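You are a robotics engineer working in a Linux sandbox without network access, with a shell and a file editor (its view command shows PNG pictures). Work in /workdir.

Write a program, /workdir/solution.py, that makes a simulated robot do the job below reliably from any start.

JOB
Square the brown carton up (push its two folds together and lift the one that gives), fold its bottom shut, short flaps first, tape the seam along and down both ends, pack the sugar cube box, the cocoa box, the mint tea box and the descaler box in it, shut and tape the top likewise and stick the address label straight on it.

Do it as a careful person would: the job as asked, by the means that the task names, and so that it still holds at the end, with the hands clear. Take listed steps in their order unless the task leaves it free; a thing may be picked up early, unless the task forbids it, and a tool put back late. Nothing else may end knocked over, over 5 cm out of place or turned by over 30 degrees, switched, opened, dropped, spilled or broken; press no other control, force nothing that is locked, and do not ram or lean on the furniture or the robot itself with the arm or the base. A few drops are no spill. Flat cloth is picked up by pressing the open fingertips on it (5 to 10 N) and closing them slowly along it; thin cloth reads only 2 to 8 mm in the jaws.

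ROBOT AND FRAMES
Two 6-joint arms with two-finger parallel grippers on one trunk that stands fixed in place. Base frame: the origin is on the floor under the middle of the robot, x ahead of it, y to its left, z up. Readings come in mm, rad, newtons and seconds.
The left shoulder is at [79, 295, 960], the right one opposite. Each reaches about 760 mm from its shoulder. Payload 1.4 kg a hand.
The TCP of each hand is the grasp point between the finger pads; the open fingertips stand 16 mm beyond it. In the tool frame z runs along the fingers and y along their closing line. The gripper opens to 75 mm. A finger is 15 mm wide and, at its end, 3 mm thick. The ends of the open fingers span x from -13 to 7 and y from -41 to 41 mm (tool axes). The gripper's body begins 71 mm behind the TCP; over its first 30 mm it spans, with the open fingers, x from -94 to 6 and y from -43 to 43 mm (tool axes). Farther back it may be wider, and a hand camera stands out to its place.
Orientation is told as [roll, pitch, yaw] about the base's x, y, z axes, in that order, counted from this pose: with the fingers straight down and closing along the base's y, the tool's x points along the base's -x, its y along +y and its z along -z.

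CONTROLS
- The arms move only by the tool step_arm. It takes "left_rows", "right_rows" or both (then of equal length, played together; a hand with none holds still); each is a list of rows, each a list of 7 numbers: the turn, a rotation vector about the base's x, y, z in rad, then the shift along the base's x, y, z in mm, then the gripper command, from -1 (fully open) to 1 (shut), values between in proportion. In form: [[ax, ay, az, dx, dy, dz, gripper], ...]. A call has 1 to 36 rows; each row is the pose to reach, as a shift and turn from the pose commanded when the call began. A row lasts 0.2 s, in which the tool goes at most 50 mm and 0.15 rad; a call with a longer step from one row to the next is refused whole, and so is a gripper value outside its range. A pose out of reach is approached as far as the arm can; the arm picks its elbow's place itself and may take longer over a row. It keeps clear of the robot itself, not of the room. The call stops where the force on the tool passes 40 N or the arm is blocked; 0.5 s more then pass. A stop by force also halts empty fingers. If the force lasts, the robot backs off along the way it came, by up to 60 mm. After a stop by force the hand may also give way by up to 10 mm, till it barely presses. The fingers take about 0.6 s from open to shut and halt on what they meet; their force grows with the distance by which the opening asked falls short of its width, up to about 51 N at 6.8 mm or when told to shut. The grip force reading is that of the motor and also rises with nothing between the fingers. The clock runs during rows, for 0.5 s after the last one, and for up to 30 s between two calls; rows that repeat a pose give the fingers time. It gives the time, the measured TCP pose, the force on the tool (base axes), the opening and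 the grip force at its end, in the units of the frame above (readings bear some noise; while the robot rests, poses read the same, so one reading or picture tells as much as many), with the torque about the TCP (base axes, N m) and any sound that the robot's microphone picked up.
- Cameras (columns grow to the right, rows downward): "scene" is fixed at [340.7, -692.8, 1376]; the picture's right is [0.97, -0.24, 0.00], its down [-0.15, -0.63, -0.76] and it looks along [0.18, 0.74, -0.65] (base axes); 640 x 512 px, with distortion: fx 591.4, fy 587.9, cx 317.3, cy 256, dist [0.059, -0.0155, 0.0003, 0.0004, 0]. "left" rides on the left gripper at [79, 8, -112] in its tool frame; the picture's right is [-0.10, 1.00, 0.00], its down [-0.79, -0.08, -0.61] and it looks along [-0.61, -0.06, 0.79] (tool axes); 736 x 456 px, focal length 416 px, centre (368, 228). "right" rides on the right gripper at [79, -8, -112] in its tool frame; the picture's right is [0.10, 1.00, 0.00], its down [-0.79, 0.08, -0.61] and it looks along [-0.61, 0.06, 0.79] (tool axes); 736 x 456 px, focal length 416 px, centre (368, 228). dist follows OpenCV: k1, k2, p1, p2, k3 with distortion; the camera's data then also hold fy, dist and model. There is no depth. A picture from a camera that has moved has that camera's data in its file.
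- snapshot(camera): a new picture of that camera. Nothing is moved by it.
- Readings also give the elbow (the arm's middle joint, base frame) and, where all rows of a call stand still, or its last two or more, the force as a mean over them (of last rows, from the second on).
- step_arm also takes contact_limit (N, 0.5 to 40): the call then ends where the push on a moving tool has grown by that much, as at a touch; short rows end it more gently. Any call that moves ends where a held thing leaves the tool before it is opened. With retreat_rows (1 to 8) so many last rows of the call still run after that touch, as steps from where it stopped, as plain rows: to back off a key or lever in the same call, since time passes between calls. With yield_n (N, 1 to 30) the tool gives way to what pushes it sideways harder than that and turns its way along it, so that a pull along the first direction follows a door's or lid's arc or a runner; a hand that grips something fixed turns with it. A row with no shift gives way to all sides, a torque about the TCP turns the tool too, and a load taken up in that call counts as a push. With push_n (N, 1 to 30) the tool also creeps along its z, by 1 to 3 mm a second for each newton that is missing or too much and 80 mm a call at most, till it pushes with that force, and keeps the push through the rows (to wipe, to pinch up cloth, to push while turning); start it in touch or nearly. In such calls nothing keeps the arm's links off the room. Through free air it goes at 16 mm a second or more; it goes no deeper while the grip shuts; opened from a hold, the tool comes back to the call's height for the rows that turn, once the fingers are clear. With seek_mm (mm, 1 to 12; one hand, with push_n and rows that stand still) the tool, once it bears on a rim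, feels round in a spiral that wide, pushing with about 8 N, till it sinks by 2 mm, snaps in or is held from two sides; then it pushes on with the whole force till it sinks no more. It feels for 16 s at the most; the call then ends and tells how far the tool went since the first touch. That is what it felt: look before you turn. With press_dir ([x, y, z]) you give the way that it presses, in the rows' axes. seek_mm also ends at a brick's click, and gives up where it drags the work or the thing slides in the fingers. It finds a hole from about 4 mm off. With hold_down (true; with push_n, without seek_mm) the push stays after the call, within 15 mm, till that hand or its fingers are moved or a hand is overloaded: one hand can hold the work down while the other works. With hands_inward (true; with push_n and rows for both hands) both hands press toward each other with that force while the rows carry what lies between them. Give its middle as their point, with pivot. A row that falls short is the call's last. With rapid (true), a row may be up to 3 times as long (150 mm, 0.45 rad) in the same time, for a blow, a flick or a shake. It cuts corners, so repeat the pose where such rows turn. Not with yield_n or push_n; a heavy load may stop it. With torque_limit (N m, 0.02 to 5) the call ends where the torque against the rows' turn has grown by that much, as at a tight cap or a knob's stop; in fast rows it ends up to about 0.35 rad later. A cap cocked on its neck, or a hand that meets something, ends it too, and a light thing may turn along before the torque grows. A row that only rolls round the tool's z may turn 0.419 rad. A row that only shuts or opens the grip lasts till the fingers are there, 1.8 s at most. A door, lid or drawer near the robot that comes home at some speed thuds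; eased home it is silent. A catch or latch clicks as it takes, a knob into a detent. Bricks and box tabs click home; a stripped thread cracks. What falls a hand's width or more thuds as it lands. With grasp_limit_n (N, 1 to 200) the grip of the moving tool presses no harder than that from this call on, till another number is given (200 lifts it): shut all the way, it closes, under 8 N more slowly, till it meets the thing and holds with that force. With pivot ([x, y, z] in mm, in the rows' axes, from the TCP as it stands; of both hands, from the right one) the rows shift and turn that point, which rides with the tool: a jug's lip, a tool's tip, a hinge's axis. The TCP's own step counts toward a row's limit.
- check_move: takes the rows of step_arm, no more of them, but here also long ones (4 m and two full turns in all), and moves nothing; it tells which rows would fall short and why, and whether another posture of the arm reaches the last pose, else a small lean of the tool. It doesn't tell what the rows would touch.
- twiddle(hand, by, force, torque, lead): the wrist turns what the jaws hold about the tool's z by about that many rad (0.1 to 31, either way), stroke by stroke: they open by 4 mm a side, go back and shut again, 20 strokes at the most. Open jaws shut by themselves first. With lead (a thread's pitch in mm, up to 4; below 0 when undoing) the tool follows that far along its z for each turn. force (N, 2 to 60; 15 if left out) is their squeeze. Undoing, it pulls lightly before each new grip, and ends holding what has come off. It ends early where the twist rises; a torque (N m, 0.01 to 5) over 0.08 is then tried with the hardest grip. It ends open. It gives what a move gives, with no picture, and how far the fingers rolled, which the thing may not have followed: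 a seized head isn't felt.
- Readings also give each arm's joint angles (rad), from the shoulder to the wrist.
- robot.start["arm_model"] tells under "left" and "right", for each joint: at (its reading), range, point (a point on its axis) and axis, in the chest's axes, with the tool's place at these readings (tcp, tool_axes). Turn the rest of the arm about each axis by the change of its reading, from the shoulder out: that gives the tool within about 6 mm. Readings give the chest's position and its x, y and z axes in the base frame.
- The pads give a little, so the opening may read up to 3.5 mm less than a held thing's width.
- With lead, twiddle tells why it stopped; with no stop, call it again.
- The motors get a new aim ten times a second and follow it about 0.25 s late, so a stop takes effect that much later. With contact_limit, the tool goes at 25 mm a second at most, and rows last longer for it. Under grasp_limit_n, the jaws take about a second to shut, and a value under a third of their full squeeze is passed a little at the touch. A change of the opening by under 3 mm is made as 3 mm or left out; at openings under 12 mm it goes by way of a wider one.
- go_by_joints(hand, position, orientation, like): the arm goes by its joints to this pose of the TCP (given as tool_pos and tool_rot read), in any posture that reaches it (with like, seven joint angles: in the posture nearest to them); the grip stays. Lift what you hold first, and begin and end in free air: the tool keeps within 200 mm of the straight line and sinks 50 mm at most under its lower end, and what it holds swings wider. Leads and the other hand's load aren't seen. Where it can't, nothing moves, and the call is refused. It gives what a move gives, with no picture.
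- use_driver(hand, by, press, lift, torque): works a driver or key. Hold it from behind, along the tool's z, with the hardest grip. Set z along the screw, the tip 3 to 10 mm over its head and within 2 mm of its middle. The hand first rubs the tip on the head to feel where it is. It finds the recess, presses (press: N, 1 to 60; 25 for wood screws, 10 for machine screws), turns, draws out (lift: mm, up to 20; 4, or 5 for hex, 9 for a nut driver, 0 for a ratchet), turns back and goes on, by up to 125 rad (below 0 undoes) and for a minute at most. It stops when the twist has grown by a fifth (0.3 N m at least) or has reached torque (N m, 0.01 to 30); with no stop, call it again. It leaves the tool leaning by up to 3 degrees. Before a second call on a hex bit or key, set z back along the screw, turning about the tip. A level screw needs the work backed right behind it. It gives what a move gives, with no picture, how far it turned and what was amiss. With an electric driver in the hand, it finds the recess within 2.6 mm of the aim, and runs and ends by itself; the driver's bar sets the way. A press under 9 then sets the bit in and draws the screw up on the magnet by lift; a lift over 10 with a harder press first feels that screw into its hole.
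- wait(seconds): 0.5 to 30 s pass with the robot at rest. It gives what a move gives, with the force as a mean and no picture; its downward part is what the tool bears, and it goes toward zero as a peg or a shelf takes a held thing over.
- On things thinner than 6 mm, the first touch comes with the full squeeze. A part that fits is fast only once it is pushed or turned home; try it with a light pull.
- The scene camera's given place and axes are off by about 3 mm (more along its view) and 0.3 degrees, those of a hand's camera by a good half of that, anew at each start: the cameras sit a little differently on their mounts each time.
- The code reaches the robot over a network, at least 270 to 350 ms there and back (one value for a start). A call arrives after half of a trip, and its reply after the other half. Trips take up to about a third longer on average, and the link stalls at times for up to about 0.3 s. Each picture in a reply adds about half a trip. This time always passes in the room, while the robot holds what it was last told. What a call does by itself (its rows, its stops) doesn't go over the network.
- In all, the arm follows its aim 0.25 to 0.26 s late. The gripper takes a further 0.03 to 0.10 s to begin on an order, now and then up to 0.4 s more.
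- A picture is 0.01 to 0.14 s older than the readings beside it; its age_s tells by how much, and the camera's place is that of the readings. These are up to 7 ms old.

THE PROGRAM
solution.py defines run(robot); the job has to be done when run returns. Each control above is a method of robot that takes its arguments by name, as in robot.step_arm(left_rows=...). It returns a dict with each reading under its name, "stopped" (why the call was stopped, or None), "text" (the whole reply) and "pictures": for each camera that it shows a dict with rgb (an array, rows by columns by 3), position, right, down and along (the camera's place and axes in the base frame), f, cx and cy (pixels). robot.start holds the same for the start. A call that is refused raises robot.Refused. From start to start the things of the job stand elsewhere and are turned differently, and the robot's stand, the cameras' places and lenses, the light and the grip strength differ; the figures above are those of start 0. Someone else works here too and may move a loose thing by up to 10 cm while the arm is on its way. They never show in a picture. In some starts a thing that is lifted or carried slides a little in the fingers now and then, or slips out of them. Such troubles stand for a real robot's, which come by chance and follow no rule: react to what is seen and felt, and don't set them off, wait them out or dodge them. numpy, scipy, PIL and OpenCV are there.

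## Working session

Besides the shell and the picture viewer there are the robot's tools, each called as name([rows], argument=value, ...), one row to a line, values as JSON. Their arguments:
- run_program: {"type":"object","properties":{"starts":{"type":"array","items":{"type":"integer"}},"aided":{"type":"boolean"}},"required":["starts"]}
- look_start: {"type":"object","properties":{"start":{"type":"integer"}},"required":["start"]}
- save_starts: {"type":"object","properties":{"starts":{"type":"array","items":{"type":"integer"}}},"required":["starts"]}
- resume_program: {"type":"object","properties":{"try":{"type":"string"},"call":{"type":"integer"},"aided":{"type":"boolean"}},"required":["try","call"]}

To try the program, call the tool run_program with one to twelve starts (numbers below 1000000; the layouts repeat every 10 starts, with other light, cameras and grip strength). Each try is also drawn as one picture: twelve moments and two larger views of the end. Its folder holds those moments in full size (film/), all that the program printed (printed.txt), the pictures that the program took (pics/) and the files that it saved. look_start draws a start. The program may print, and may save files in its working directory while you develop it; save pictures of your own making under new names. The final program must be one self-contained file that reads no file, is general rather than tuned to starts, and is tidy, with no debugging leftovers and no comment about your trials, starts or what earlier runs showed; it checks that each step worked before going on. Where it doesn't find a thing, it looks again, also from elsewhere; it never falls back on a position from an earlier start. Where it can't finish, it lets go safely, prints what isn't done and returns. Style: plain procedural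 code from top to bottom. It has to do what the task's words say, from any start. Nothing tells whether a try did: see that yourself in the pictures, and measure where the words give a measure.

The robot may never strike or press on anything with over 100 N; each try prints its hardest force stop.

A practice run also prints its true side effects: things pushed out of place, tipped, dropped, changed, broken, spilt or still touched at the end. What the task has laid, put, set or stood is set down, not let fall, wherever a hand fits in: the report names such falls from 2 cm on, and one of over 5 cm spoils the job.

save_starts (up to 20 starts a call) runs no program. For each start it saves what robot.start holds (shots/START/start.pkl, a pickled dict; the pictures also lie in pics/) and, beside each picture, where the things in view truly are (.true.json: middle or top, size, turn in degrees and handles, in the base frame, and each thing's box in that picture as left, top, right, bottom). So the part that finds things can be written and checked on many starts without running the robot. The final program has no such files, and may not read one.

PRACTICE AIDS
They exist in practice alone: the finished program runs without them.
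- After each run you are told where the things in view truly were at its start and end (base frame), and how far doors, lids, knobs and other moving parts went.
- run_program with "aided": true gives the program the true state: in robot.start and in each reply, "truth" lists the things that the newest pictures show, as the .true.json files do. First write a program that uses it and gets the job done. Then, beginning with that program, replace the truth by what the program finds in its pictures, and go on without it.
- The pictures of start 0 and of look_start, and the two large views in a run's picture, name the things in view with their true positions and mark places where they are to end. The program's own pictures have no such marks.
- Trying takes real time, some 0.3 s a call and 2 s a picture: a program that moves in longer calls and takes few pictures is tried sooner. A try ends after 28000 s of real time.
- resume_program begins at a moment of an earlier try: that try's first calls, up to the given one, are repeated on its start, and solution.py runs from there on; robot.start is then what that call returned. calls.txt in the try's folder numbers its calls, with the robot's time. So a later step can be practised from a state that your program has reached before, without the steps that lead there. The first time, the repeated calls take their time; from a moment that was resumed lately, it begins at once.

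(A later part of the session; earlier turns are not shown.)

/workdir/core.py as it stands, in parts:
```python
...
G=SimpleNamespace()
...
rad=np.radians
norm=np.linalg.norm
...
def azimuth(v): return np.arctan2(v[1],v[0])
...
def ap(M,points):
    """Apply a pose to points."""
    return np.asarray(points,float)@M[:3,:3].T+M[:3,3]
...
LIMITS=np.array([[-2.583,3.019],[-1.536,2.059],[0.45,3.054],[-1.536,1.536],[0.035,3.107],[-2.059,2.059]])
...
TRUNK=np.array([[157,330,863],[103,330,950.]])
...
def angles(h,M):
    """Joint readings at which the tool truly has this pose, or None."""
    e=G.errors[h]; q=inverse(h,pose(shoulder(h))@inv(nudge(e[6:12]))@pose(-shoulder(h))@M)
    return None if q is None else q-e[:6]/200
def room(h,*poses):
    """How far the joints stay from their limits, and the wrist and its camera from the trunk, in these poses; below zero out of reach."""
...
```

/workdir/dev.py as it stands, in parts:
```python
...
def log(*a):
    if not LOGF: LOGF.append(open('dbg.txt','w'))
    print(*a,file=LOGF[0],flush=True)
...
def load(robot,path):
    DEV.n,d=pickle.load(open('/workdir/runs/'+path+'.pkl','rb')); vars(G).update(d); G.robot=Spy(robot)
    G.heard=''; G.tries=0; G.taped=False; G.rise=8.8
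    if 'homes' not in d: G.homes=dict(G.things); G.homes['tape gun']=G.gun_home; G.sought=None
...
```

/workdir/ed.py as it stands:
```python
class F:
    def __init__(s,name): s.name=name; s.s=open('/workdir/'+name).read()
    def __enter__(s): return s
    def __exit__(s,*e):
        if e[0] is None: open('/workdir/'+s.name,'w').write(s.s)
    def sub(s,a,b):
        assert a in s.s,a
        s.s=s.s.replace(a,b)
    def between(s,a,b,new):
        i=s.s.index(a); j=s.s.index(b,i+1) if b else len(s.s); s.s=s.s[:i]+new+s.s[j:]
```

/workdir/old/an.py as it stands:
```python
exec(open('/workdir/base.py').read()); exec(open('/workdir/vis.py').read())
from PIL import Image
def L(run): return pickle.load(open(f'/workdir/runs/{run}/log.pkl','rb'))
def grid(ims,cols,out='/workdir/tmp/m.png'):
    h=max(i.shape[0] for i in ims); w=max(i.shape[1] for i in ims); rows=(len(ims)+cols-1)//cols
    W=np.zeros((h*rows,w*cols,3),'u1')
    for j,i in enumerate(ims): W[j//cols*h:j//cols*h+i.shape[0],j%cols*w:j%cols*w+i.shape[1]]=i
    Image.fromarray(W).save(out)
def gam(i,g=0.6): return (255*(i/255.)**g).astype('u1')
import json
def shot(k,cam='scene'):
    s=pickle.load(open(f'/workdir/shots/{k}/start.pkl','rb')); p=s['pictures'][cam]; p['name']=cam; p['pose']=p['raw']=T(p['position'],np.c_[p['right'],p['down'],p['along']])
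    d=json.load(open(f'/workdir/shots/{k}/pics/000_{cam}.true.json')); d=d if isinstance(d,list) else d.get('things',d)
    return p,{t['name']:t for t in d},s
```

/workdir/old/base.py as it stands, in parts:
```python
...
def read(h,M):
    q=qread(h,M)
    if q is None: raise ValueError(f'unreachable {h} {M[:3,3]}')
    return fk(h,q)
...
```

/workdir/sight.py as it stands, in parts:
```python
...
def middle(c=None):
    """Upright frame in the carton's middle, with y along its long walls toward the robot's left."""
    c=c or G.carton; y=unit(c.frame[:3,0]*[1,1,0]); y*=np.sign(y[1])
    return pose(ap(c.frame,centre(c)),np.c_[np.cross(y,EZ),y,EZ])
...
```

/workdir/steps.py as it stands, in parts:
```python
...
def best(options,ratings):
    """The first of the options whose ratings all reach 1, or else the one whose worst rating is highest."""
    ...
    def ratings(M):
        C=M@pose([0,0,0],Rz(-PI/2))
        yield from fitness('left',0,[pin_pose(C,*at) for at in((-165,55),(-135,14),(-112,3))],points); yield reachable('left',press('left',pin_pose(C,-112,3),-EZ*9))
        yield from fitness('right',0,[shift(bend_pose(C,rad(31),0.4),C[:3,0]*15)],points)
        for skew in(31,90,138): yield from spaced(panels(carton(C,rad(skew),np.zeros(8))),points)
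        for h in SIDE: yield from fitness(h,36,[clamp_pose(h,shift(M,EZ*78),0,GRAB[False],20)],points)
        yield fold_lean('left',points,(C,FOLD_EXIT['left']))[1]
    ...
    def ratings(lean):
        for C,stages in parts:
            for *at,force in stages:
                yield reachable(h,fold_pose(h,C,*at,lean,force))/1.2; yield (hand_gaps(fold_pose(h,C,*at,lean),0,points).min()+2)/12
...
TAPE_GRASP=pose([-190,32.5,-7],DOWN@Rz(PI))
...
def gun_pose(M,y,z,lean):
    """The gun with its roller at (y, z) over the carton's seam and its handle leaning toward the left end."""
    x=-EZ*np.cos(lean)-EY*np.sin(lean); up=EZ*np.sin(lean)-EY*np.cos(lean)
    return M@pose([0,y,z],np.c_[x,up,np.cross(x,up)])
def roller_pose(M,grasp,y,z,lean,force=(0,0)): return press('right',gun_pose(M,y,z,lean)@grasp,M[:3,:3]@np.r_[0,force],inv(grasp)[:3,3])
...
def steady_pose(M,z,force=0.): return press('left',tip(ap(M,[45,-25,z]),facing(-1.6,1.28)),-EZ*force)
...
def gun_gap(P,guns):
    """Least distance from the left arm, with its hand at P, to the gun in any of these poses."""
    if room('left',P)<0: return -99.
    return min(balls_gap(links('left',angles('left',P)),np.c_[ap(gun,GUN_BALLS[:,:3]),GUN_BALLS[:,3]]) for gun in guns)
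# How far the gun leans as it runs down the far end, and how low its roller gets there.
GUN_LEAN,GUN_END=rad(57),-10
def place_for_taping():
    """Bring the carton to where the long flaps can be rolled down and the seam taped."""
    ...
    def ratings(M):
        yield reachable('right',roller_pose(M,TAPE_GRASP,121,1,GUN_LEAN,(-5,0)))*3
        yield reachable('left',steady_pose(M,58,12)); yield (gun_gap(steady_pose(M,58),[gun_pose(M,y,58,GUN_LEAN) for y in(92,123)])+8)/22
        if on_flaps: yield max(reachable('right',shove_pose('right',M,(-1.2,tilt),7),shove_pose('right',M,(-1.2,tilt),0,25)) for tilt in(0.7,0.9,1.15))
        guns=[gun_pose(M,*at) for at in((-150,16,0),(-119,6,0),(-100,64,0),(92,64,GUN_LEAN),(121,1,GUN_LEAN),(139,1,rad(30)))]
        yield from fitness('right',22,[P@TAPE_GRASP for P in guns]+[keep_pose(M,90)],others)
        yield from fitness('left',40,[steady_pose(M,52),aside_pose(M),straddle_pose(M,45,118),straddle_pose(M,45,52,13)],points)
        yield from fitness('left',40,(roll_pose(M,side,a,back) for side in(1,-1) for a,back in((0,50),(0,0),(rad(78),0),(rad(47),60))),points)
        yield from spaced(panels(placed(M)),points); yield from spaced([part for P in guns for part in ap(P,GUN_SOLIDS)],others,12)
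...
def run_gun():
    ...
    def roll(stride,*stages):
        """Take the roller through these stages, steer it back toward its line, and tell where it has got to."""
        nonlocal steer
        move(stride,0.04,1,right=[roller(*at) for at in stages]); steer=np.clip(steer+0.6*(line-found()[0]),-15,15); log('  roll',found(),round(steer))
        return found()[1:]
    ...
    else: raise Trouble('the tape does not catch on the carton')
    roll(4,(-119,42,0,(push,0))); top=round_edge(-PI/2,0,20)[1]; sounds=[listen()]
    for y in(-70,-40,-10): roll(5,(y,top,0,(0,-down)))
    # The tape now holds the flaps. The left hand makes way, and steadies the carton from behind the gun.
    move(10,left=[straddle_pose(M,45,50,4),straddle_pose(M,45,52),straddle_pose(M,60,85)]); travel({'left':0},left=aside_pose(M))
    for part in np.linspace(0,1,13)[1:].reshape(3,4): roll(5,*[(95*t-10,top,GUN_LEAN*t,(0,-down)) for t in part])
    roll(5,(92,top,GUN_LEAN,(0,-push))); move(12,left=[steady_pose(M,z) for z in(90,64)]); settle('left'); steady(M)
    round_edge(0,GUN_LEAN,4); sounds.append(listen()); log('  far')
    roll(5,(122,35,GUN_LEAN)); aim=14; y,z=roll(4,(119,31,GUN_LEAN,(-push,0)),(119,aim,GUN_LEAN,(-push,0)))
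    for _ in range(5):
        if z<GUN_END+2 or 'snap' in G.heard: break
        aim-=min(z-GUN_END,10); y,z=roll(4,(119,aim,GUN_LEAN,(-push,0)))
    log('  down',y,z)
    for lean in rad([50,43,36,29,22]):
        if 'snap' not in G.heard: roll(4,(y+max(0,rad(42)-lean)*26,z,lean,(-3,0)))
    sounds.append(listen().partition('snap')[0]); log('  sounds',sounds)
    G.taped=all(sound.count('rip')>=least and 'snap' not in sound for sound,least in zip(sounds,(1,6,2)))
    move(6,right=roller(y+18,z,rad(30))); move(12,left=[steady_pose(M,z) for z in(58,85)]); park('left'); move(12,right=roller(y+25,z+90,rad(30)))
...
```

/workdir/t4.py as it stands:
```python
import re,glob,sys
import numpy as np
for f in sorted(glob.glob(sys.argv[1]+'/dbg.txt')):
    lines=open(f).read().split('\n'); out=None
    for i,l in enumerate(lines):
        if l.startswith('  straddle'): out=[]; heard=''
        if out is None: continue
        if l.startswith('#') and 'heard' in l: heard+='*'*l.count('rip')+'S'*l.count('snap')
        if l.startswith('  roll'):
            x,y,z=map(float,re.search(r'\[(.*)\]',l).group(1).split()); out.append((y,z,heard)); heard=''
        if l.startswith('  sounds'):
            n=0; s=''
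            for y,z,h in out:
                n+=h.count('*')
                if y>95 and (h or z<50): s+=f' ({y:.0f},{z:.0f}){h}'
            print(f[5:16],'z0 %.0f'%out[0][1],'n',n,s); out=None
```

View /workdir/tmp/m.png

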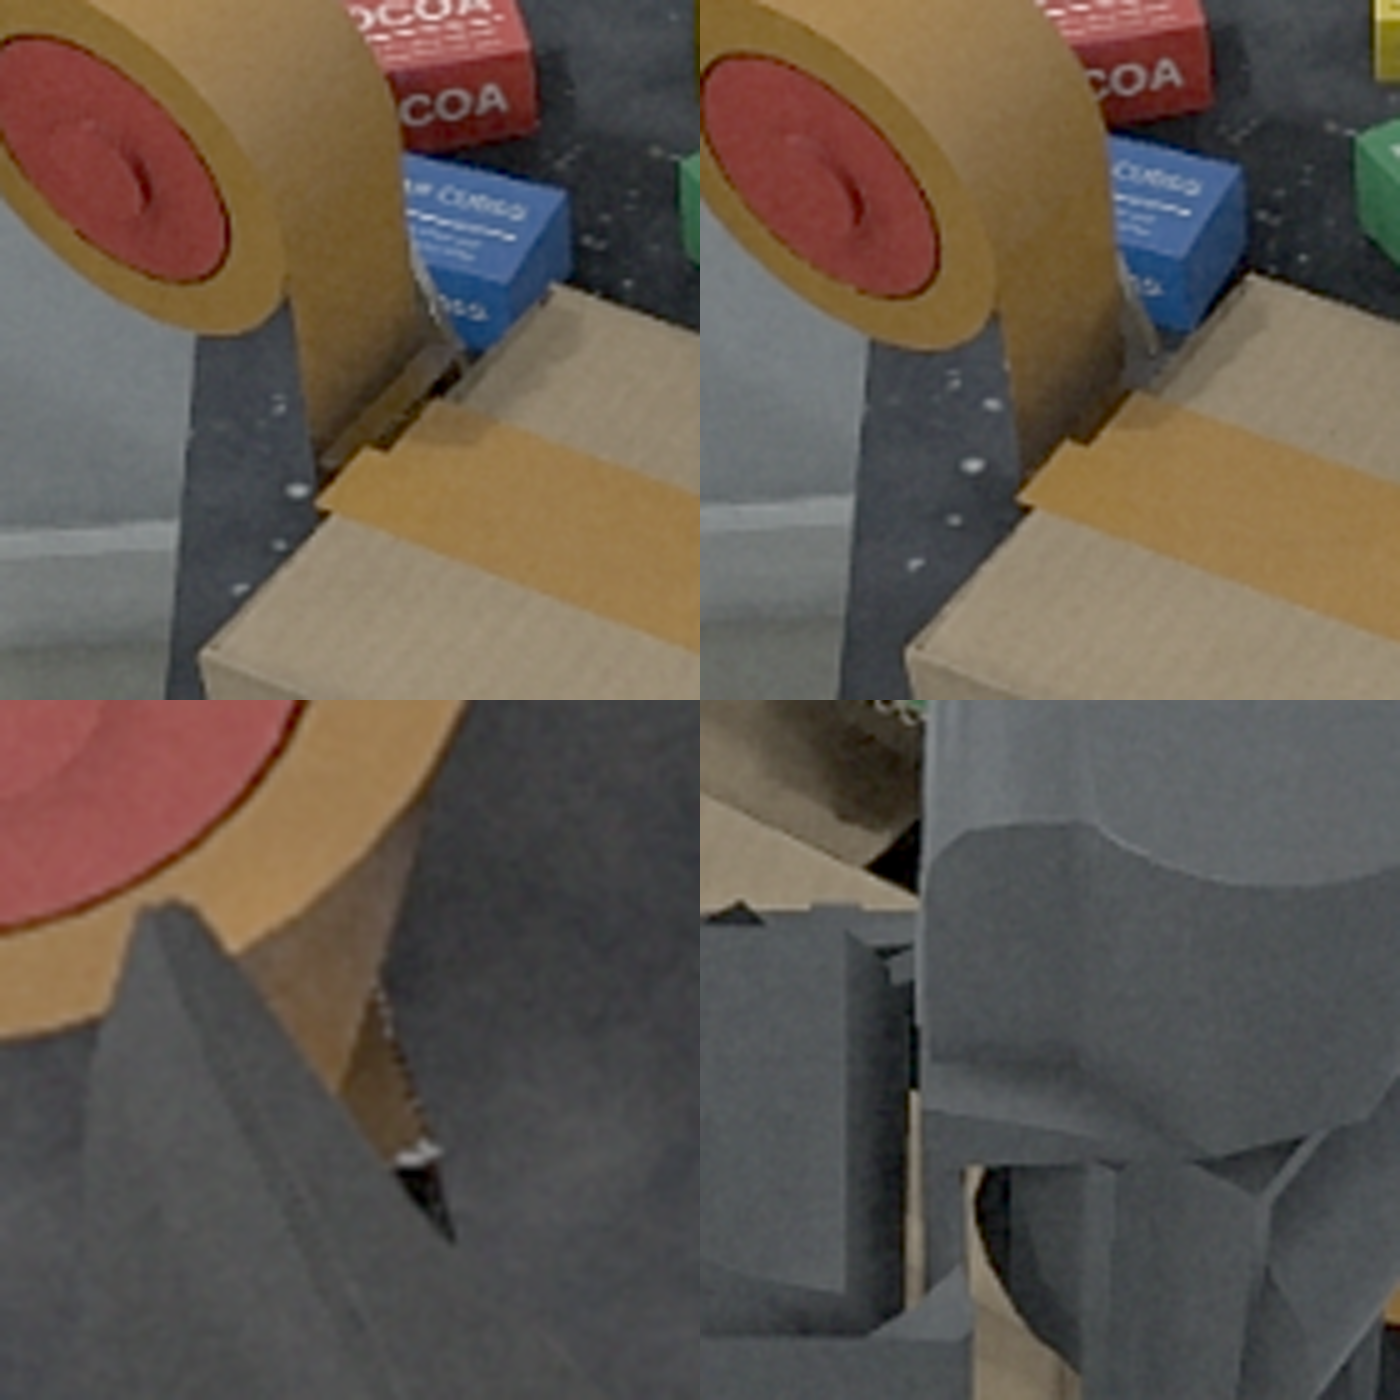

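```bash
cd /workdir; grep -n -A32 "^  far$" runs/137_start51/dbg.txt | cut -c1-250 | head -50; grep -n -B16 "^  far$" runs/137_start51/dbg.txt | cut -c1-250; cat dev.py
```

```text
73:  far
74-#242 t=661 R [ 298.6   86.5 1052.5] e=[ 0.2  0.  10.1] F=[ 0.8 -0.1 -2.4] w=21.8; 
75-  roll [  4.5 123.1  43.3] -1
76-#243 t=664 R [ 302.8   79.8 1032. ] e=[-15.7  18.1  15.7] F=[-3.9  2.5 -0.6] w=21.8; ['heard: rip']
77-  roll [ -1.2 112.5  26.5] 0
78-#244 t=666 R [ 303.3   80.6 1020.7] e=[-15.7  18.5  14.5] F=[-3.8  3.2  0. ] w=21.8; 
79-  roll [ -0.6 112.6  15.3] 0
80-#245 t=668 R [ 303.3   80.8 1011.9] e=[-15.9  18.6  15.8] F=[-4.1  3.7 -0.7] w=21.8; 
81-  roll [  0.3 112.7   6.4] 0
82-#246 t=669 R [ 303.4   80.6 1002. ] e=[-15.7  18.6  16. ] F=[-3.5  2.8 -0.4] w=21.8; 
83-  roll [  0.4 112.4  -3.3] 0
84-#247 t=671 R [302.9  80.5 995. ] e=[-15.9  18.8  15.7] F=[-4.2  2.6 -0.9] w=21.8; 
85-  roll [  0.3 112.6 -10.3] 0
86-  down 112.64776351979717 -10.332604903293173
87-#248 t=674 R [ 317.2   68.6 1019.3] e=[-12.6  13.    8. ] F=[-3.3  2.5 -7.4] w=21.8; 
88-  roll [  2.1 113.7  -5.3] -2
89-#249 t=676 R [ 331.2   56.9 1034.7] e=[-12.7  14.1   8. ] F=[-3.6  2.3 -7.3] w=21.8; 
90-  roll [  3.4 113.5  -3.5] -4
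91-#250 t=679 R [ 343.1   45.  1048.2] e=[-13.7  14.9   8.2] F=[-3.4  3.1 -6. ] w=21.8; ['heard: snap']
92-  roll [  3.  115.6  -1. ] -5
93-  sounds [' rip, rip rip', ' rip rip rip rip, rip rip, rip rip, rip', ' rip ']
94-#251 t=681 R [ 346.2   38.9 1053.3] e=[ 0.8 -0.4  6.2] F=[-1.4 -0.6 -4.2] w=21.8; 
95-#252 t=684 L [538.2 -59.1 956. ] e=[-3.  -2.  -7.6] F=[-3.1  0.2 -3.2] w=0.0; 
96-#253 t=689 L [ 237.3  519.4 1000.9] e=[ 1.3  0.8 -1.9] F=[2.6 2.6 1.5] w=0.0; 
97-#254 t=692 R [ 340.8   43.6 1145.4] e=[ 0.7 -0.1  8.4] F=[ 0.  -0.1 -6.9] w=21.8; 
98-  route right 2 205 lack 6 (carton gap 14 at 0.3)
99-#255 t=712 R [ 461.8 -436.5  936. ] e=[-35.5  -2.9 119.1] F=[-7.9  3.7 -6.1] w=21.8; 
100-#256 t=714 R [ 502.  -433.8  824.8] e=[1.  0.2 7.8] F=[-5.4  1.9 -4. ] w=21.8; 
101-#257 t=716 R [ 504.2 -433.8  800.2] e=[3.2 0.3 8.2] F=[ 4.5 -2.7 -3.8] w=21.8; 
102-#258 t=717 R [ 500.  -433.5  789.8] e=[-1.4  0.6 -2.2] F=[-5.2  2.7 -3.4] w=21.8; 
103-#259 t=718 R [ 502.  -433.6  791.7] e=[ 0.7  0.6 -0.3] F=[-4.7  1.6 -3. ] w=21.8; 
104-#260 t=720 R [ 504.1 -434.4  777.4] e=[ 2.8 -0.3  2.3] F=[-1.3 -0.1 -3. ] w=21.8; 
105-#261 t=721 R [ 501.1 -435.1  770. ] e=[-0.4 -1.  -2. ] F=[ 1.7 -0.7  3.9] w=21.8; 
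57-  roll [-1.9 50.9 58.6] 6
58-#232 t=641 R [ 332.8   61.3 1066.1] e=[12.8  4.8 73.2] F=[ 0.9 -2.1  1.8] w=21.8; ['heard: rip, rip']
59-  roll [-2.5 80.9 57.9] 7
60-#233 t=644 R [ 325.7   66.6 1067.8] e=[ 5.4 -0.8 45.3] F=[-0.8 -3.4 -3. ] w=21.8; 
61-  roll [-0.6 90.  59. ] 8
62-#234 t=647 L [544.  -56.  949.1] e=[3.2 1.1 6.4] F=[0.3 0.8 2.2] w=0.0; 
63-#235 t=648 L [539.8 -54.9 939.2] e=[-1.2  2.2 -3.6] F=[3.6 0.2 2.1] w=0.0; 
64-#236 t=650 L [542.8 -57.  942.7] e=[ 1.8  0.1 -0. ] F=[-6.2  2.3  0.2] w=0.0; 
65-#237 t=651 L [543.4 -57.3 941.9] e=[ 2.4 -0.2 -0.7] F=[ 3.  -0.1  0.2] w=0.0; 
66-#238 t=655 L [539.6 -58.7 931.4] e=[ 19.6 -25.4  85.8] F=[-1.3  0.  12. ] w=0.0; 
67-#239 t=656 R [ 322.3   73.6 1068.4] e=[ 5.6 -0.9 33.9] F=[-2.3 -4.7 -1.4] w=21.8; 
68-  roll [ 4.8 96.7 59.5] 5
69-#240 t=658 R [ 313.8   77.5 1068.2] e=[ 3.4  1.6 33.4] F=[ 1.5  2.8 -0.4] w=21.8; 
70-  roll [  4.3 105.9  59.1] 2
71-#241 t=659 R [ 302.8   81.4 1062.2] e=[ 0.   2.6 27.4] F=[ 0.2  0.5 -1.5] w=21.8; 
72-  roll [  0.1 120.1  49.8] 2
73:  far

import pickle,os,time,traceback
np.set_printoptions(precision=1,suppress=True,linewidth=220)
LOGF=[]; PICS=[]; DEV=SimpleNamespace(n=0,truth={},stage='',sup={})
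def log(*a):
    if not LOGF: LOGF.append(open('dbg.txt','w'))
    print(*a,file=LOGF[0],flush=True)
class Spy:
    def __init__(s,r): s.r=r; s.start=r.start; s.Refused=getattr(r,'Refused',KeyError)
    def __getattr__(s,name):
        def call(**k):
            DEV.n+=1; r=getattr(s.r,name)(**k)
            if name=='snapshot': DEV.truth={t['name']:t for t in r.get('truth',[])}; return r
            extra=[l for l in r['text'].split('\n') if not l.startswith(('left_','right_','chest','clock','left joints','right joints'))]
            hs=[h for h in SIDE if h+'_rows' in k or k.get('hand')==h]; old=G.last; G.last=r
            log(f'#{DEV.n} t={r["clock"]:.0f}',*[f'{h[0].upper()} {here(h)[:3,3]} e={miss(h)} F={np.array(r.get(h+"_mean force",r[h+"_wrist_force"]))} w={width(h)};' for h in hs],extra or '')
            G.last=old; return r
        return call
def keep_picture(p):
    if 'keep' in vars(DEV): PICS.append(dict(n=DEV.n,stage=DEV.stage,p={k:v for k,v in p.items() if k!='open'},open=np.packbits(p['open']),truth=DEV.truth,G=pickle.dumps({k:v for k,v in vars(G).items() if k not in('robot','drawings')})))
def dump(): pickle.dump(PICS,open('log.pkl','wb'))
def save(name):
    pickle.dump((DEV.n,{k:v for k,v in vars(G).items() if k!='robot'}),open(f'st_{name}.pkl','wb')); log('SAVED',name,'call',DEV.n)
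def load(robot,path):
    DEV.n,d=pickle.load(open('/workdir/runs/'+path+'.pkl','rb')); vars(G).update(d); G.robot=Spy(robot)
    G.heard=''; G.tries=0; G.taped=False; G.rise=8.8
    if 'homes' not in d: G.homes=dict(G.things); G.homes['tape gun']=G.gun_home; G.sought=None
def true_carton(truth,c):
    t={k.replace('brown carton','').strip():v for k,v in truth.items() if k.startswith('brown carton')}; skew=c.skew; fl=c.flaps.copy()
    for n in ('left wall','right wall'):
        if n in t: skew=rad(t[n]['now'])
    if 'back wall' in t: skew=PI-rad(t['back wall']['now'])
    keys=['','right wall','back wall','left wall']+[f'{n} {e} flap' for e in('bottom','top') for n in('front','right','back','left')]
    for i,k in enumerate(keys[4:]):
        if k in t: fl[i]=rad(t[k]['now'])
    P=panels(carton(np.eye(4),skew,fl)).mean(1); idx=[i for i,k in enumerate(keys) if k in t]
    if len(idx)<3: return None
    A=P[idx]; B=np.array([t[keys[i]]['centre'] for i in idx]); R,_=Rotation.align_vectors(B-B.mean(0),A-A.mean(0))
    return carton(pose(B.mean(0)-R.apply(A.mean(0)),R.as_matrix()),skew,fl)
def true_thing(truth,name):
    t=truth.get({'tape gun':'red tape gun','label':'address label'}.get(name,name))
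    if t is None: return None
    M=pose(t['centre'],Rz(rad(t['yaw'])))
    return M@pose([141.5,-51,0]) if name=='tape gun' else M@pose([0,0,0],Rz(PI/2)) if name=='label' else M
def compare(*a):
    try: compare_(*a)
    except Exception as e: log('  compare failed',e)
def compare_(name,c=None):
    d=np.degrees
    if name=='carton':
        c=c or G.carton; t=true_carton(DEV.truth,c); M=middle(c); out=['  SEE carton',M[:3,3].round(),round(d(azimuth(M[:3,1]))),'sk',round(d(c.skew)),d(c.flaps).round().astype(int)]
        if t: N=middle(t); out+=['err',M[:3,3]-N[:3,3],round(d(azimuth(M[:3,1])-azimuth(N[:3,1])),1),'true sk',round(d(t.skew)),d(t.flaps).round().astype(int),'tilt',round(d(apart(pose([0,0,0],inv(N)[:3,:3]@t.frame[:3,:3]),pose([0,0,0],inv(M)[:3,:3]@c.frame[:3,:3]))[1]))]
        return log(*out)
    M=G.things[name]; N=true_thing(DEV.truth,name)
    log('  SEE',name,M[:3,3].round(),round(d(azimuth(M[:3,0]))),*([] if N is None else ['err',(inv(N)@M)[:3,3],round((d(azimuth((inv(N)@M)[:3,0]))+90)%180-90,1)]))
def worst_lack(h,way,w,things,given,ends):
    out=[]
    for n,q in enumerate(np.concatenate([np.linspace(a,b,20) for a,b in zip(way,way[1:])])):
        c=clearances(h,q,w,things); d=np.minimum(28,np.min([gaps+50*abs(q-end).max() for gaps,end in zip(given,ends)],0))-3-c; out.append((d.max(),n,d.argmax(),c[d.argmax()]))
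    d,n,k,c=max(out); return '' if d<5 else f"({(list(G.things)+['trunk']+['carton']*bool(G.carton)+['table','arm'])[k]} gap {c:.0f} at {n/20:.1f})"
```

```bash
cd /workdir; cat > t5.py <<'E'
exec(open('an.py').read())
import glob
VERB=False
for f in sorted(glob.glob('runs/126_start5*/st_9.pkl')+glob.glob('runs/126_start5*/st_21.pkl')):
    DEV.n,d=pickle.load(open(f,'rb')); vars(G).update(d); M=middle()
    print(f[5:],M[:3,3].round(),round(np.degrees(azimuth(M[:3,1]))),[ (round(room('right',roller_pose(M,TAPE_GRASP,121,z,rad(l),(-5,0))),2)) for l in(57,62,66,70) for z in(-4,)],
      [round(gun_gap(steady_pose(M,58),[gun_pose(M,y,58,rad(l)) for y in(92,123)])) for l in (57,66)])
E
python3 t5.py; sed -n 1,36p steps.py; sed -n 222,233p steps.py
```

```text
126_start50/st_21.pkl [ 492. -115.  804.] 136 [np.float64(0.11), np.float64(0.05), np.float64(0.0), np.float64(-0.05)] [15, 33]
126_start50/st_9.pkl [477. -98. 877.] 141 [np.float64(0.46), np.float64(0.28), np.float64(0.13), np.float64(-0.02)] [26, 37]
126_start52/st_21.pkl [ 509. -130.  804.] 137 [np.float64(0.12), np.float64(0.05), np.float64(-0.0), np.float64(-0.05)] [18, 33]
126_start52/st_9.pkl [ 493. -104.  877.] 145 [np.float64(0.41), np.float64(0.36), np.float64(0.2), np.float64(0.06)] [48, 55]
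126_start53/st_9.pkl [ 476. -111.  877.] 145 [np.float64(0.31), np.float64(0.24), np.float64(0.09), np.float64(-0.07)] [61, 69]
126_start54/st_21.pkl [ 506. -133.  804.] 137 [np.float64(0.04), np.float64(-0.03), np.float64(-0.08), np.float64(-0.14)] [20, 34]
126_start54/st_9.pkl [ 470. -113.  877.] 143 [np.float64(0.35), np.float64(0.23), np.float64(0.07), np.float64(-0.08)] [51, 61]
126_start55/st_21.pkl [ 490. -120.  804.] 137 [np.float64(0.09), np.float64(0.02), np.float64(-0.03), np.float64(-0.08)] [23, 40]
126_start55/st_9.pkl [ 479. -108.  877.] 144 [np.float64(0.37), np.float64(0.27), np.float64(0.12), np.float64(-0.04)] [47, 56]
126_start56/st_21.pkl [ 521. -102.  804.] 142 [np.float64(0.08), np.float64(0.01), np.float64(-0.05), np.float64(-0.11)] [31, 46]
126_start56/st_9.pkl [ 474. -106.  877.] 141 [np.float64(0.42), np.float64(0.25), np.float64(0.1), np.float64(-0.06)] [36, 46]
126_start58/st_21.pkl [ 506. -103.  804.] 142 [np.float64(0.12), np.float64(0.05), np.float64(-0.01), np.float64(-0.06)] [34, 50]
126_start58/st_9.pkl [ 475. -115.  877.] 144 [np.float64(0.36), np.float64(0.25), np.float64(0.09), np.float64(-0.06)] [55, 63]
126_start59/st_21.pkl [ 505. -106.  804.] 142 [np.float64(0.16), np.float64(0.09), np.float64(0.04), np.float64(-0.01)] [36, 51]
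126_start59/st_9.pkl [471. -91. 877.] 141 [np.float64(0.44), np.float64(0.25), np.float64(0.09), np.float64(-0.06)] [26, 35]

#### Choosing places and postures
def best(options,ratings):
    """The first of the options whose ratings all reach 1, or else the one whose worst rating is highest."""
    top,choice=-np.inf,None
    for option in options:
        worst=1.; DEV.k=0
        for rating in ratings(option):
            DEV.k+=1
            if rating<worst: DEV.w=DEV.k
            worst=min(worst,rating)
            if worst<top+0.04: break
        else: top,choice=worst,option; DEV.at=vars(DEV).get('w')
        if top>0.95: break
    log('  best of rated %.2f'%top,'@%s'%DEV.at,ratings.__qualname__)
    return choice
def surroundings(*spared):
    """Points of all the things but the carton."""
    return cloud([part for name in G.things if name not in spared for part in solids(name)],15)
def reachable(h,*poses):
    margin=room(h,*poses); return margin/0.12 if margin>0.02 else margin-9
def fitness(h,w,poses,points):
    """Ratings of how far a hand in these poses is within reach, and how far from the points and the table."""
    for M in poses:
        yield reachable(h,M); yield min(hand_gaps(M,w,points).min(),hand_height(M,w)+4)/12
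def spaced(slabs,points,gap=15): return(slab_gap(points,[s])/gap for s in slabs)
def places(x,y,z,headings):
    """Frames for the carton's middle round a place, the nearest first; the headings of its length are in degrees."""
    grid=product(range(-75,76,15),range(-90,91,15),range(len(headings)))
    for dx,dy,k in sorted(grid,key=lambda at: np.hypot(at[0],at[1])+12*at[2]):
        if x+dx>G.table_front+60: yield pose([x+dx,y+dy,z],Rz(rad(headings[k]-90)))
def ways(stages):
    """Each hand's list of poses, from stages that each give the poses of both."""
    stages=list(stages); return {h:[stage[h] for stage in stages] for h in SIDE}
def expect(*states):
    """Note what may become of the carton in this step."""
        else: shove(M,N)
        review(placed(N))
    require(alike(middle(),N,25,0.17),'the carton does not slide to its place')
def station(options,ratings):
    """Slide the carton to the best of these places, unless it will do where it is."""
    present=min(ratings(middle()))
    if present>0.7: return
    place=best(options,ratings)
    if min(ratings(place))>present+0.15: slide(place)
    if min(ratings(middle()))<min(0,min(ratings(place))-0.3): slide(place,0.4)
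# Where the hands clamp the end walls: to turn the carton on to its flaps, and to lay it down again.
GRAB={False:(-22,46),True:(-62,15)}
```

```bash
cd /workdir; cat > t5.py <<'E'
exec(open('an.py').read())
import glob
VERB=False
for f in sorted(glob.glob('runs/126_start5[0246]/st_21.pkl')+glob.glob('runs/126_start5[0]/st_9.pkl')):
    DEV.n,d=pickle.load(open(f,'rb')); vars(G).update(d); M=middle()
    for l in (57,64):
        P=roller_pose(M,TAPE_GRASP,121,0,rad(l),(-5,0)); q=angles('right',P)
        centres=abs(ap(P,[[80,0,-114],[-44,0,-166]])); trunk=norm(np.maximum(centres-TRUNK[:,None],0),axis=2)-[28,41]
        print(f[5:],l,P[:3,3],(q-LIMITS[:,0]).round(2).tolist(),(LIMITS[:,1]-q).round(2).tolist(),trunk.ravel())
E
python3 t5.py
```

```text
126_start50/st_21.pkl 57 [324.6  48.2 927.3] [3.75, 1.98, 2.13, 0.13, 1.98, 1.01] [1.85, 1.61, 0.47, 2.94, 1.09, 3.11] [100.4  51.  150.3  28.7]
126_start50/st_21.pkl 64 [313.8  58.8 909.1] [3.81, 2.1, 2.1, 0.04, 2.04, 0.9] [1.79, 1.49, 0.51, 3.03, 1.03, 3.22] [ 90.1  26.9 142.1  16.3]
126_start50/st_9.pkl 57 [ 296.2   52.2 1001.7] [3.81, 1.6, 2.14, 0.5, 1.95, 1.01] [1.79, 2.0, 0.46, 2.57, 1.12, 3.11] [122.2 123.4 134.   50.1]
126_start50/st_9.pkl 64 [284.4  61.8 983.2] [3.87, 1.71, 2.15, 0.38, 2.01, 0.89] [1.73, 1.88, 0.46, 2.69, 1.06, 3.22] [108.6 100.4 124.2  23.5]
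126_start52/st_21.pkl 57 [338.6  32.4 929.5] [3.67, 1.99, 2.14, 0.14, 1.92, 0.94] [1.93, 1.61, 0.47, 2.94, 1.15, 3.18] [115.8  56.  166.2  44. ]
126_start52/st_21.pkl 64 [327.5  42.9 910.9] [3.73, 2.11, 2.11, 0.04, 1.97, 0.83] [1.87, 1.48, 0.5, 3.03, 1.1, 3.29] [105.6  30.4 157.8  31.4]
126_start54/st_21.pkl 57 [334.2  27.3 929.5] [3.69, 1.96, 2.19, 0.06, 1.91, 0.99] [1.92, 1.63, 0.41, 3.01, 1.16, 3.13] [112.9  54.9 163.1  40.3]
126_start54/st_21.pkl 64 [323.   37.6 910.9] [3.75, 2.09, 2.16, -0.04, 1.97, 0.88] [1.86, 1.5, 0.44, 3.11, 1.1, 3.24] [102.5  29.4 154.6  27.5]
126_start56/st_21.pkl 57 [335.9  42.8 932.1] [3.65, 1.97, 2.17, 0.1, 1.81, 1.03] [1.95, 1.62, 0.43, 2.97, 1.27, 3.09] [126.2  58.9 176.5  49.5]
126_start56/st_21.pkl 64 [323.8  52.  912.7] [3.71, 2.1, 2.15, -0.0, 1.87, 0.92] [1.89, 1.5, 0.45, 3.07, 1.21, 3.2] [115.   32.4 167.1  35.6]
```

```bash
cd /workdir; python3 - <<'E'
from ed import F
with F('steps.py') as f:
    f.sub("GUN_LEAN,GUN_END=rad(57),-10","GUN_LEAN,GUN_END=rad(62),0")
E
sh mk.sh; cat mk.sh
```

```text
cat core.py sight.py steps.py main.py dev.py exp.py > solution.py
```

resume_program(try="126_start51", call=192, aided=true)

```text
start 51: the program ran to its end; ended at 749 s after 81 calls; force stops 0; side effects: none; picture: runs/139_start51/film.png
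truly, at the start (base frame, mm): sugar cube box middle [404.0, 217.0, 768.0], turned -25.0 degrees; brown carton inside top [485.0, 19.0, 828.0], turned -111.0 degrees; cocoa box middle [395.0, 318.0, 770.0], turned 11.0 degrees; mint tea box middle [541.0, 225.0, 770.0], turned 28.0 degrees; descaler box middle [549.0, 333.0, 765.0], turned -4.0 degrees; address label middle [646.0, 282.0, 825.0], turned -89.0 degrees; brown carton back bottom flap middle [390.0, -106.0, 761.0], turned to 0.0 degrees (shut 90.0, open 0.0); brown carton right bottom flap middle [383.0, -135.0, 754.0], turned to -0.0 degrees (shut 90.0, open 0.0); brown carton front bottom flap middle [443.0, 34.0, 752.0], turned to 0.0 degrees (shut 90.0, open 0.0); brown carton left bottom flap middle [458.0, 61.0, 758.0], turned to 0.0 degrees (shut 90.0, open 0.0); brown carton back wall middle [473.0, -137.0, 761.0], turned to 178.0 degrees (shut 90.0, open 0.0); brown carton right wall middle [463.0, -166.0, 754.0], turned to 2.0 degrees (shut 90.0, open 0.0); brown carton left wall middle [537.0, 31.0, 758.0], turned to 2.0 degrees (shut 90.0, open 0.0); brown carton back top flap middle [556.0, -169.0, 761.0], turned to 0.0 degrees (shut 90.0, open 0.0); brown carton right top flap middle [542.0, -196.0, 754.0], turned to -0.0 degrees (shut 90.0, open 0.0); brown carton front top flap middle [610.0, -29.0, 752.0], turned to 0.0 degrees (shut 90.0, open 0.0)
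truly, at the end (base frame, mm): brown carton middle [443.0, -159.0, 876.0], turned -36.0 degrees; sugar cube box middle [404.0, 217.0, 768.0], turned -25.0 degrees; brown carton inside top [488.0, -97.0, 921.0], turned -36.0 degrees; cocoa box middle [395.0, 318.0, 770.0], turned 11.0 degrees; mint tea box middle [541.0, 225.0, 770.0], turned 28.0 degrees; descaler box middle [549.0, 333.0, 765.0], turned -4.0 degrees; address label middle [646.0, 282.0, 825.0], turned -89.0 degrees; teal t-shirt middle [488.0, 592.0, 799.0], its own corners (two of the hem, then the upper outer ends) [[495.0, 500.0, 758.0], [470.0, 603.0, 757.0], [612.0, 512.0, 767.0], [428.0, 525.0, 756.0]], the middle of its top edge [519.0, 701.0, 759.0], 12% lying open; kit crate middle [510.0, 601.0, 792.0], turned 0.0 degrees; red tape gun middle [514.0, -388.0, 779.0], turned 50.0 degrees
truly, parts that move: brown carton back bottom flap turns from 90 (shut) to 0 (open) degrees: 0 at the start, 0 to 90.5 on the way, 90.5 at the end; brown carton right bottom flap turns from 90 (shut) to 0 (open) degrees: -0 at the start, -0 to 98.9 on the way, 98.8 at the end; brown carton front bottom flap turns from 90 (shut) to 0 (open) degrees: 0 at the start, 0 to 90.5 on the way, 90.4 at the end; brown carton left bottom flap turns from 90 (shut) to 0 (open) degrees: 0 at the start, 0 to 98.3 on the way, 98.2 at the end; brown carton back wall turns from 90 (shut) to 0 (open) degrees: 178 at the start, 92.5 to 178 on the way, 92.6 at the end; brown carton right wall turns from 90 (shut) to 0 (open) degrees: 2 at the start, 2 to 87.5 on the way, 87.4 at the end; brown carton left wall turns from 90 (shut) to 0 (open) degrees: 2 at the start, 2 to 87.4 on the way, 87.4 at the end; brown carton back top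 flap turns from 90 (shut) to 0 (open) degrees: 0 at the start, 0 to 0 on the way, 0 at the end
```

```bash
cd /workdir; python3 t4.py 'runs/139*'; grep -n "tail\|sounds\|Trouble" runs/139_start51/dbg.txt; grep -A24 "^  far$" runs/139_start51/dbg.txt | cut -c1-200
```

```text
139_start51 z0 2 n 15  (122,39) (113,22)** (113,11) (113,2) (113,3) (113,5) (116,7)S
101:  sounds [' rip, rip rip', ' rip rip rip rip, rip rip, rip rip, rip', ' rip, rip ']
123:  tail [1.  1.  1.  1.  1.  1.  1.  1.  1.  0.7 0.  0.  0.  0.  0.  0.  0.  0.  0. ]
124:  far tail 44
  far
#247 t=667 R [ 288.6   90.2 1035.8] e=[1.1 0.2 6.2] F=[ 0.2 -0.7 -1.7] w=21.8; 
  roll [  2.8 122.4  39.4] -2
#248 t=670 R [ 292.5   84.  1014.4] e=[-15.6  17.9  11.5] F=[-3.4  1.4 -1.2] w=21.8; ['heard: rip, rip']
  roll [ -3.  112.7  21.7] 0
#249 t=672 R [ 293.9   85.5 1003.9] e=[-15.2  18.2  11. ] F=[-4.2  3.  -1. ] w=21.8; 
  roll [ -1.5 112.6  11.3] 1
#250 t=674 R [293.5  86.5 994. ] e=[-16.3  18.6  11.2] F=[-3.6  2.7 -1.5] w=21.8; 
  roll [ -0.2 113.3   1.6] 1
  down 113.28359124269645 1.6447467591138434
#251 t=677 R [ 317.    68.7 1027.1] e=[-11.9  13.4   3.7] F=[-3.6  3.2 -8. ] w=21.8; 
  roll [  3.2 113.4   3. ] -1
#252 t=680 R [ 331.5   55.5 1043.3] e=[-11.1  13.4   4.5] F=[-3.   2.5 -8. ] w=21.8; 
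  roll [  2.9 113.1   4.8] -3
#253 t=682 R [ 343.2   45.5 1055.6] e=[-12.5  15.9   3.5] F=[-2.4  4.1 -6. ] w=21.8; ['heard: snap']
  roll [  2.8 115.8   6.6] -4
  sounds [' rip, rip rip', ' rip rip rip rip, rip rip, rip rip, rip', ' rip, rip ']
#254 t=684 R [ 346.3   38.7 1064.5] e=[ 1.9 -0.3  5.4] F=[ 0.2  1.8 -7. ] w=21.8; 
#255 t=688 L [539.3 -59.2 954.1] e=[-1.7 -2.1 -9.7] F=[-0.3  0.8 -2.4] w=0.0; 
#256 t=693 L [ 237.8  520.6 1003.9] e=[1.6 2.  1.1] F=[2.1 1.8 1.6] w=0.0; 
#257 t=696 R [ 339.7   42.5 1154.5] e=[ 0.8 -0.9  5.3] F=[-0.9 -1.6 -8.5] w=21.8; 
  route right 4 200 lack 2 
#258 t=714 R [ 461.8 -286.2 1043.5] e=[-31.1 152.8 227.9] F=[-2.6  1.3 -4.4] w=21.8; 
#259 t=719 R [ 501.4 -434.9  819.2] e=[-0.1 -1.1  2.2] F=[-8.8  2.8 -2.3] w=21.8; 
#260 t=720 R [ 502.2 -435.3  796.1] e=[ 0.7 -1.4  4.1] F=[-1.1 -1.2 -2.2] w=21.8; 
```

```bash
cd /workdir; cat > t5.py <<'E'
exec(open('an.py').read())
import glob,sys
VERB=False
out={}
def station(options,ratings):
    place=best(options,ratings); r=list(ratings(place)); out['r']=(place,min(r),int(np.argmin(r)))
for f in sorted(glob.glob('runs/126_start5*/st_17.pkl')+glob.glob('runs/110_start4[137]/st_17.pkl')+glob.glob('runs/126_start5*/st_5.pkl')):
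    DEV.n,d=pickle.load(open(f,'rb')); vars(G).update(d); s=f[5:]
    for l in (57,62):
        GUN_LEAN=rad(l); place_for_taping(); M,r,k=out['r']
        s+=f'  | {M[:3,3].round()} {np.degrees(azimuth(M[:3,1])):.0f} r={r:.2f}@{k} room={room("right",roller_pose(M,TAPE_GRASP,121,1,rad(62),(-5,0))):.2f}'
    print(s,flush=True)
E
python3 t5.py
```

```text
110_start43/st_17.pkl  | [ 490. -100.  804.] 135 r=0.65@2 room=0.06  | [490. -85. 804.] 135 r=0.52@11 room=0.10
110_start47/st_17.pkl  | [520. -85. 804.] 140 r=0.62@11 room=0.03  | [535. -70. 804.] 140 r=0.53@11 room=0.08
126_start50/st_17.pkl  | [ 490. -115.  804.] 135 r=0.86@2 room=0.09  | [ 490. -100.  804.] 135 r=0.76@29 room=0.13
126_start50/st_5.pkl  | [ 475. -100.  877.] 140 r=1.08@22 room=0.31  | [ 475. -100.  877.] 140 r=1.08@22 room=0.31
126_start51/st_5.pkl  | [490. -85. 877.] 140 r=1.03@2 room=0.41  | [490. -85. 877.] 140 r=1.16@2 room=0.41
126_start52/st_17.pkl  | [ 505. -130.  804.] 135 r=0.77@37 room=0.10  | [ 490. -145.  804.] 130 r=0.71@2 room=0.14
126_start52/st_5.pkl  | [ 490. -100.  877.] 140 r=1.06@22 room=0.41  | [ 490. -100.  877.] 140 r=1.06@22 room=0.41
126_start53/st_5.pkl  | [ 475. -100.  877.] 140 r=1.29@22 room=0.31  | [490. -85. 877.] 140 r=0.97@2 room=0.38
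126_start54/st_17.pkl  | [ 505. -130.  804.] 135 r=0.68@2 room=0.05  | [ 505. -100.  804.] 135 r=0.51@29 room=0.13
126_start54/st_5.pkl  | [ 475. -100.  877.] 140 r=1.49@2 room=0.31  | [490. -85. 877.] 140 r=1.03@2 room=0.41
126_start55/st_17.pkl  | [ 490. -115.  804.] 135 r=0.93@37 room=0.09  | [ 505. -100.  804.] 135 r=0.82@2 room=0.14
126_start55/st_5.pkl  | [ 475. -100.  877.] 140 r=1.38@22 room=0.31  | [490. -85. 877.] 140 r=0.98@2 room=0.41
126_start56/st_17.pkl  | [ 520. -100.  804.] 140 r=0.76@37 room=0.08  | [ 505. -115.  804.] 135 r=0.74@11 room=0.12
126_start56/st_5.pkl  | [ 475. -100.  877.] 140 r=1.47@2 room=0.31  | [490. -85. 877.] 140 r=1.02@2 room=0.41
126_start58/st_17.pkl  | [ 505. -100.  804.] 140 r=0.98@37 room=0.11  | [ 490. -115.  804.] 135 r=0.98@11 room=0.15
126_start58/st_5.pkl  | [ 475. -100.  877.] 140 r=1.33@22 room=0.31  | [490. -85. 877.] 140 r=0.96@2 room=0.41
126_start59/st_17.pkl  | [ 505. -100.  804.] 140 r=1.10@37 room=0.16  | [ 505. -100.  804.] 140 r=1.10@37 room=0.16
126_start59/st_5.pkl  | [475. -85. 877.] 140 r=1.18@2 room=0.32  | [475. -85. 877.] 140 r=1.41@2 room=0.32
```

```bash
cd /workdir; python3 - <<'E'
from ed import F
with F('steps.py') as f:
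    f.sub("""# How far the gun leans as it runs down the far end, and how low its roller gets there.
GUN_LEAN,GUN_END=rad(62),0""","""# How far the gun leans at the far edge, and on the far end, where its blade must stay off the wall.
GUN_LEAN,WALL_LEAN=rad(57),rad(62)""")
    f.sub("roller_pose(M,TAPE_GRASP,121,1,GUN_LEAN,(-5,0))","roller_pose(M,TAPE_GRASP,121,1,WALL_LEAN,(-5,0))")
    f.between("    roll(5,(122,35,GUN_LEAN))","    log('  down'","""    roll(5,(122,35,WALL_LEAN)); aim=14; y,z=roll(4,(119,31,WALL_LEAN,(-push,0)),(119,aim,WALL_LEAN,(-push,0)))
    for _ in range(4):
        if z<2 or 'snap' in G.heard: break
        aim-=min(z,10); y,z=roll(4,(119,aim,WALL_LEAN,(-push,0)))
""")
E
sed -n 474,492p steps.py; grep -h "stopped\|cut short" runs/1[0-3]*/dbg.txt | grep -o "cut short ([^)]*)" | sed 's/[0-9.]\+/N/g' | sort | uniq -c | sort -rn; grep -l "has left\|left the\|slipped" runs/*/dbg.txt | head -30
```

```text
    roll(4,(-119,42,0,(push,0))); top=round_edge(-PI/2,0,20)[1]; sounds=[listen()]
    for y in(-70,-40,-10): roll(5,(y,top,0,(0,-down)))
    # The tape now holds the flaps. The left hand makes way, and steadies the carton from behind the gun.
    move(10,left=[straddle_pose(M,45,50,4),straddle_pose(M,45,52),straddle_pose(M,60,85)]); travel({'left':0},left=aside_pose(M))
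    for part in np.linspace(0,1,13)[1:].reshape(3,4): roll(5,*[(95*t-10,top,GUN_LEAN*t,(0,-down)) for t in part])
    roll(5,(92,top,GUN_LEAN,(0,-push))); move(12,left=[steady_pose(M,z) for z in(90,64)]); settle('left'); steady(M)
    round_edge(0,GUN_LEAN,4); sounds.append(listen()); log('  far')
    roll(5,(122,35,WALL_LEAN)); aim=14; y,z=roll(4,(119,31,WALL_LEAN,(-push,0)),(119,aim,WALL_LEAN,(-push,0)))
    for _ in range(4):
        if z<2 or 'snap' in G.heard: break
        aim-=min(z,10); y,z=roll(4,(119,aim,WALL_LEAN,(-push,0)))
    log('  down',y,z)
    for lean in rad([50,43,36,29,22]):
        if 'snap' not in G.heard: roll(4,(y+max(0,rad(42)-lean)*26,z,lean,(-3,0)))
    sounds.append(listen().partition('snap')[0]); log('  sounds',sounds)
    G.taped=all(sound.count('rip')>=least and 'snap' not in sound for sound,least in zip(sounds,(1,6,2)))
    move(6,right=roller(y+18,z,rad(30))); move(12,left=[steady_pose(M,z) for z in(58,85)]); park('left'); move(12,right=roller(y+25,z+90,rad(30)))
def far_tail():
    """How far the left camera sees the tape go down the carton's far end."""
     13 cut short (out of reach)
      6 cut short (stopped in row N (left hand)
      3 cut short (stopped in row N (right hand)
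runs/103_start30/dbg.txt
runs/126_start51/dbg.txt
runs/130_start58/dbg.txt
```

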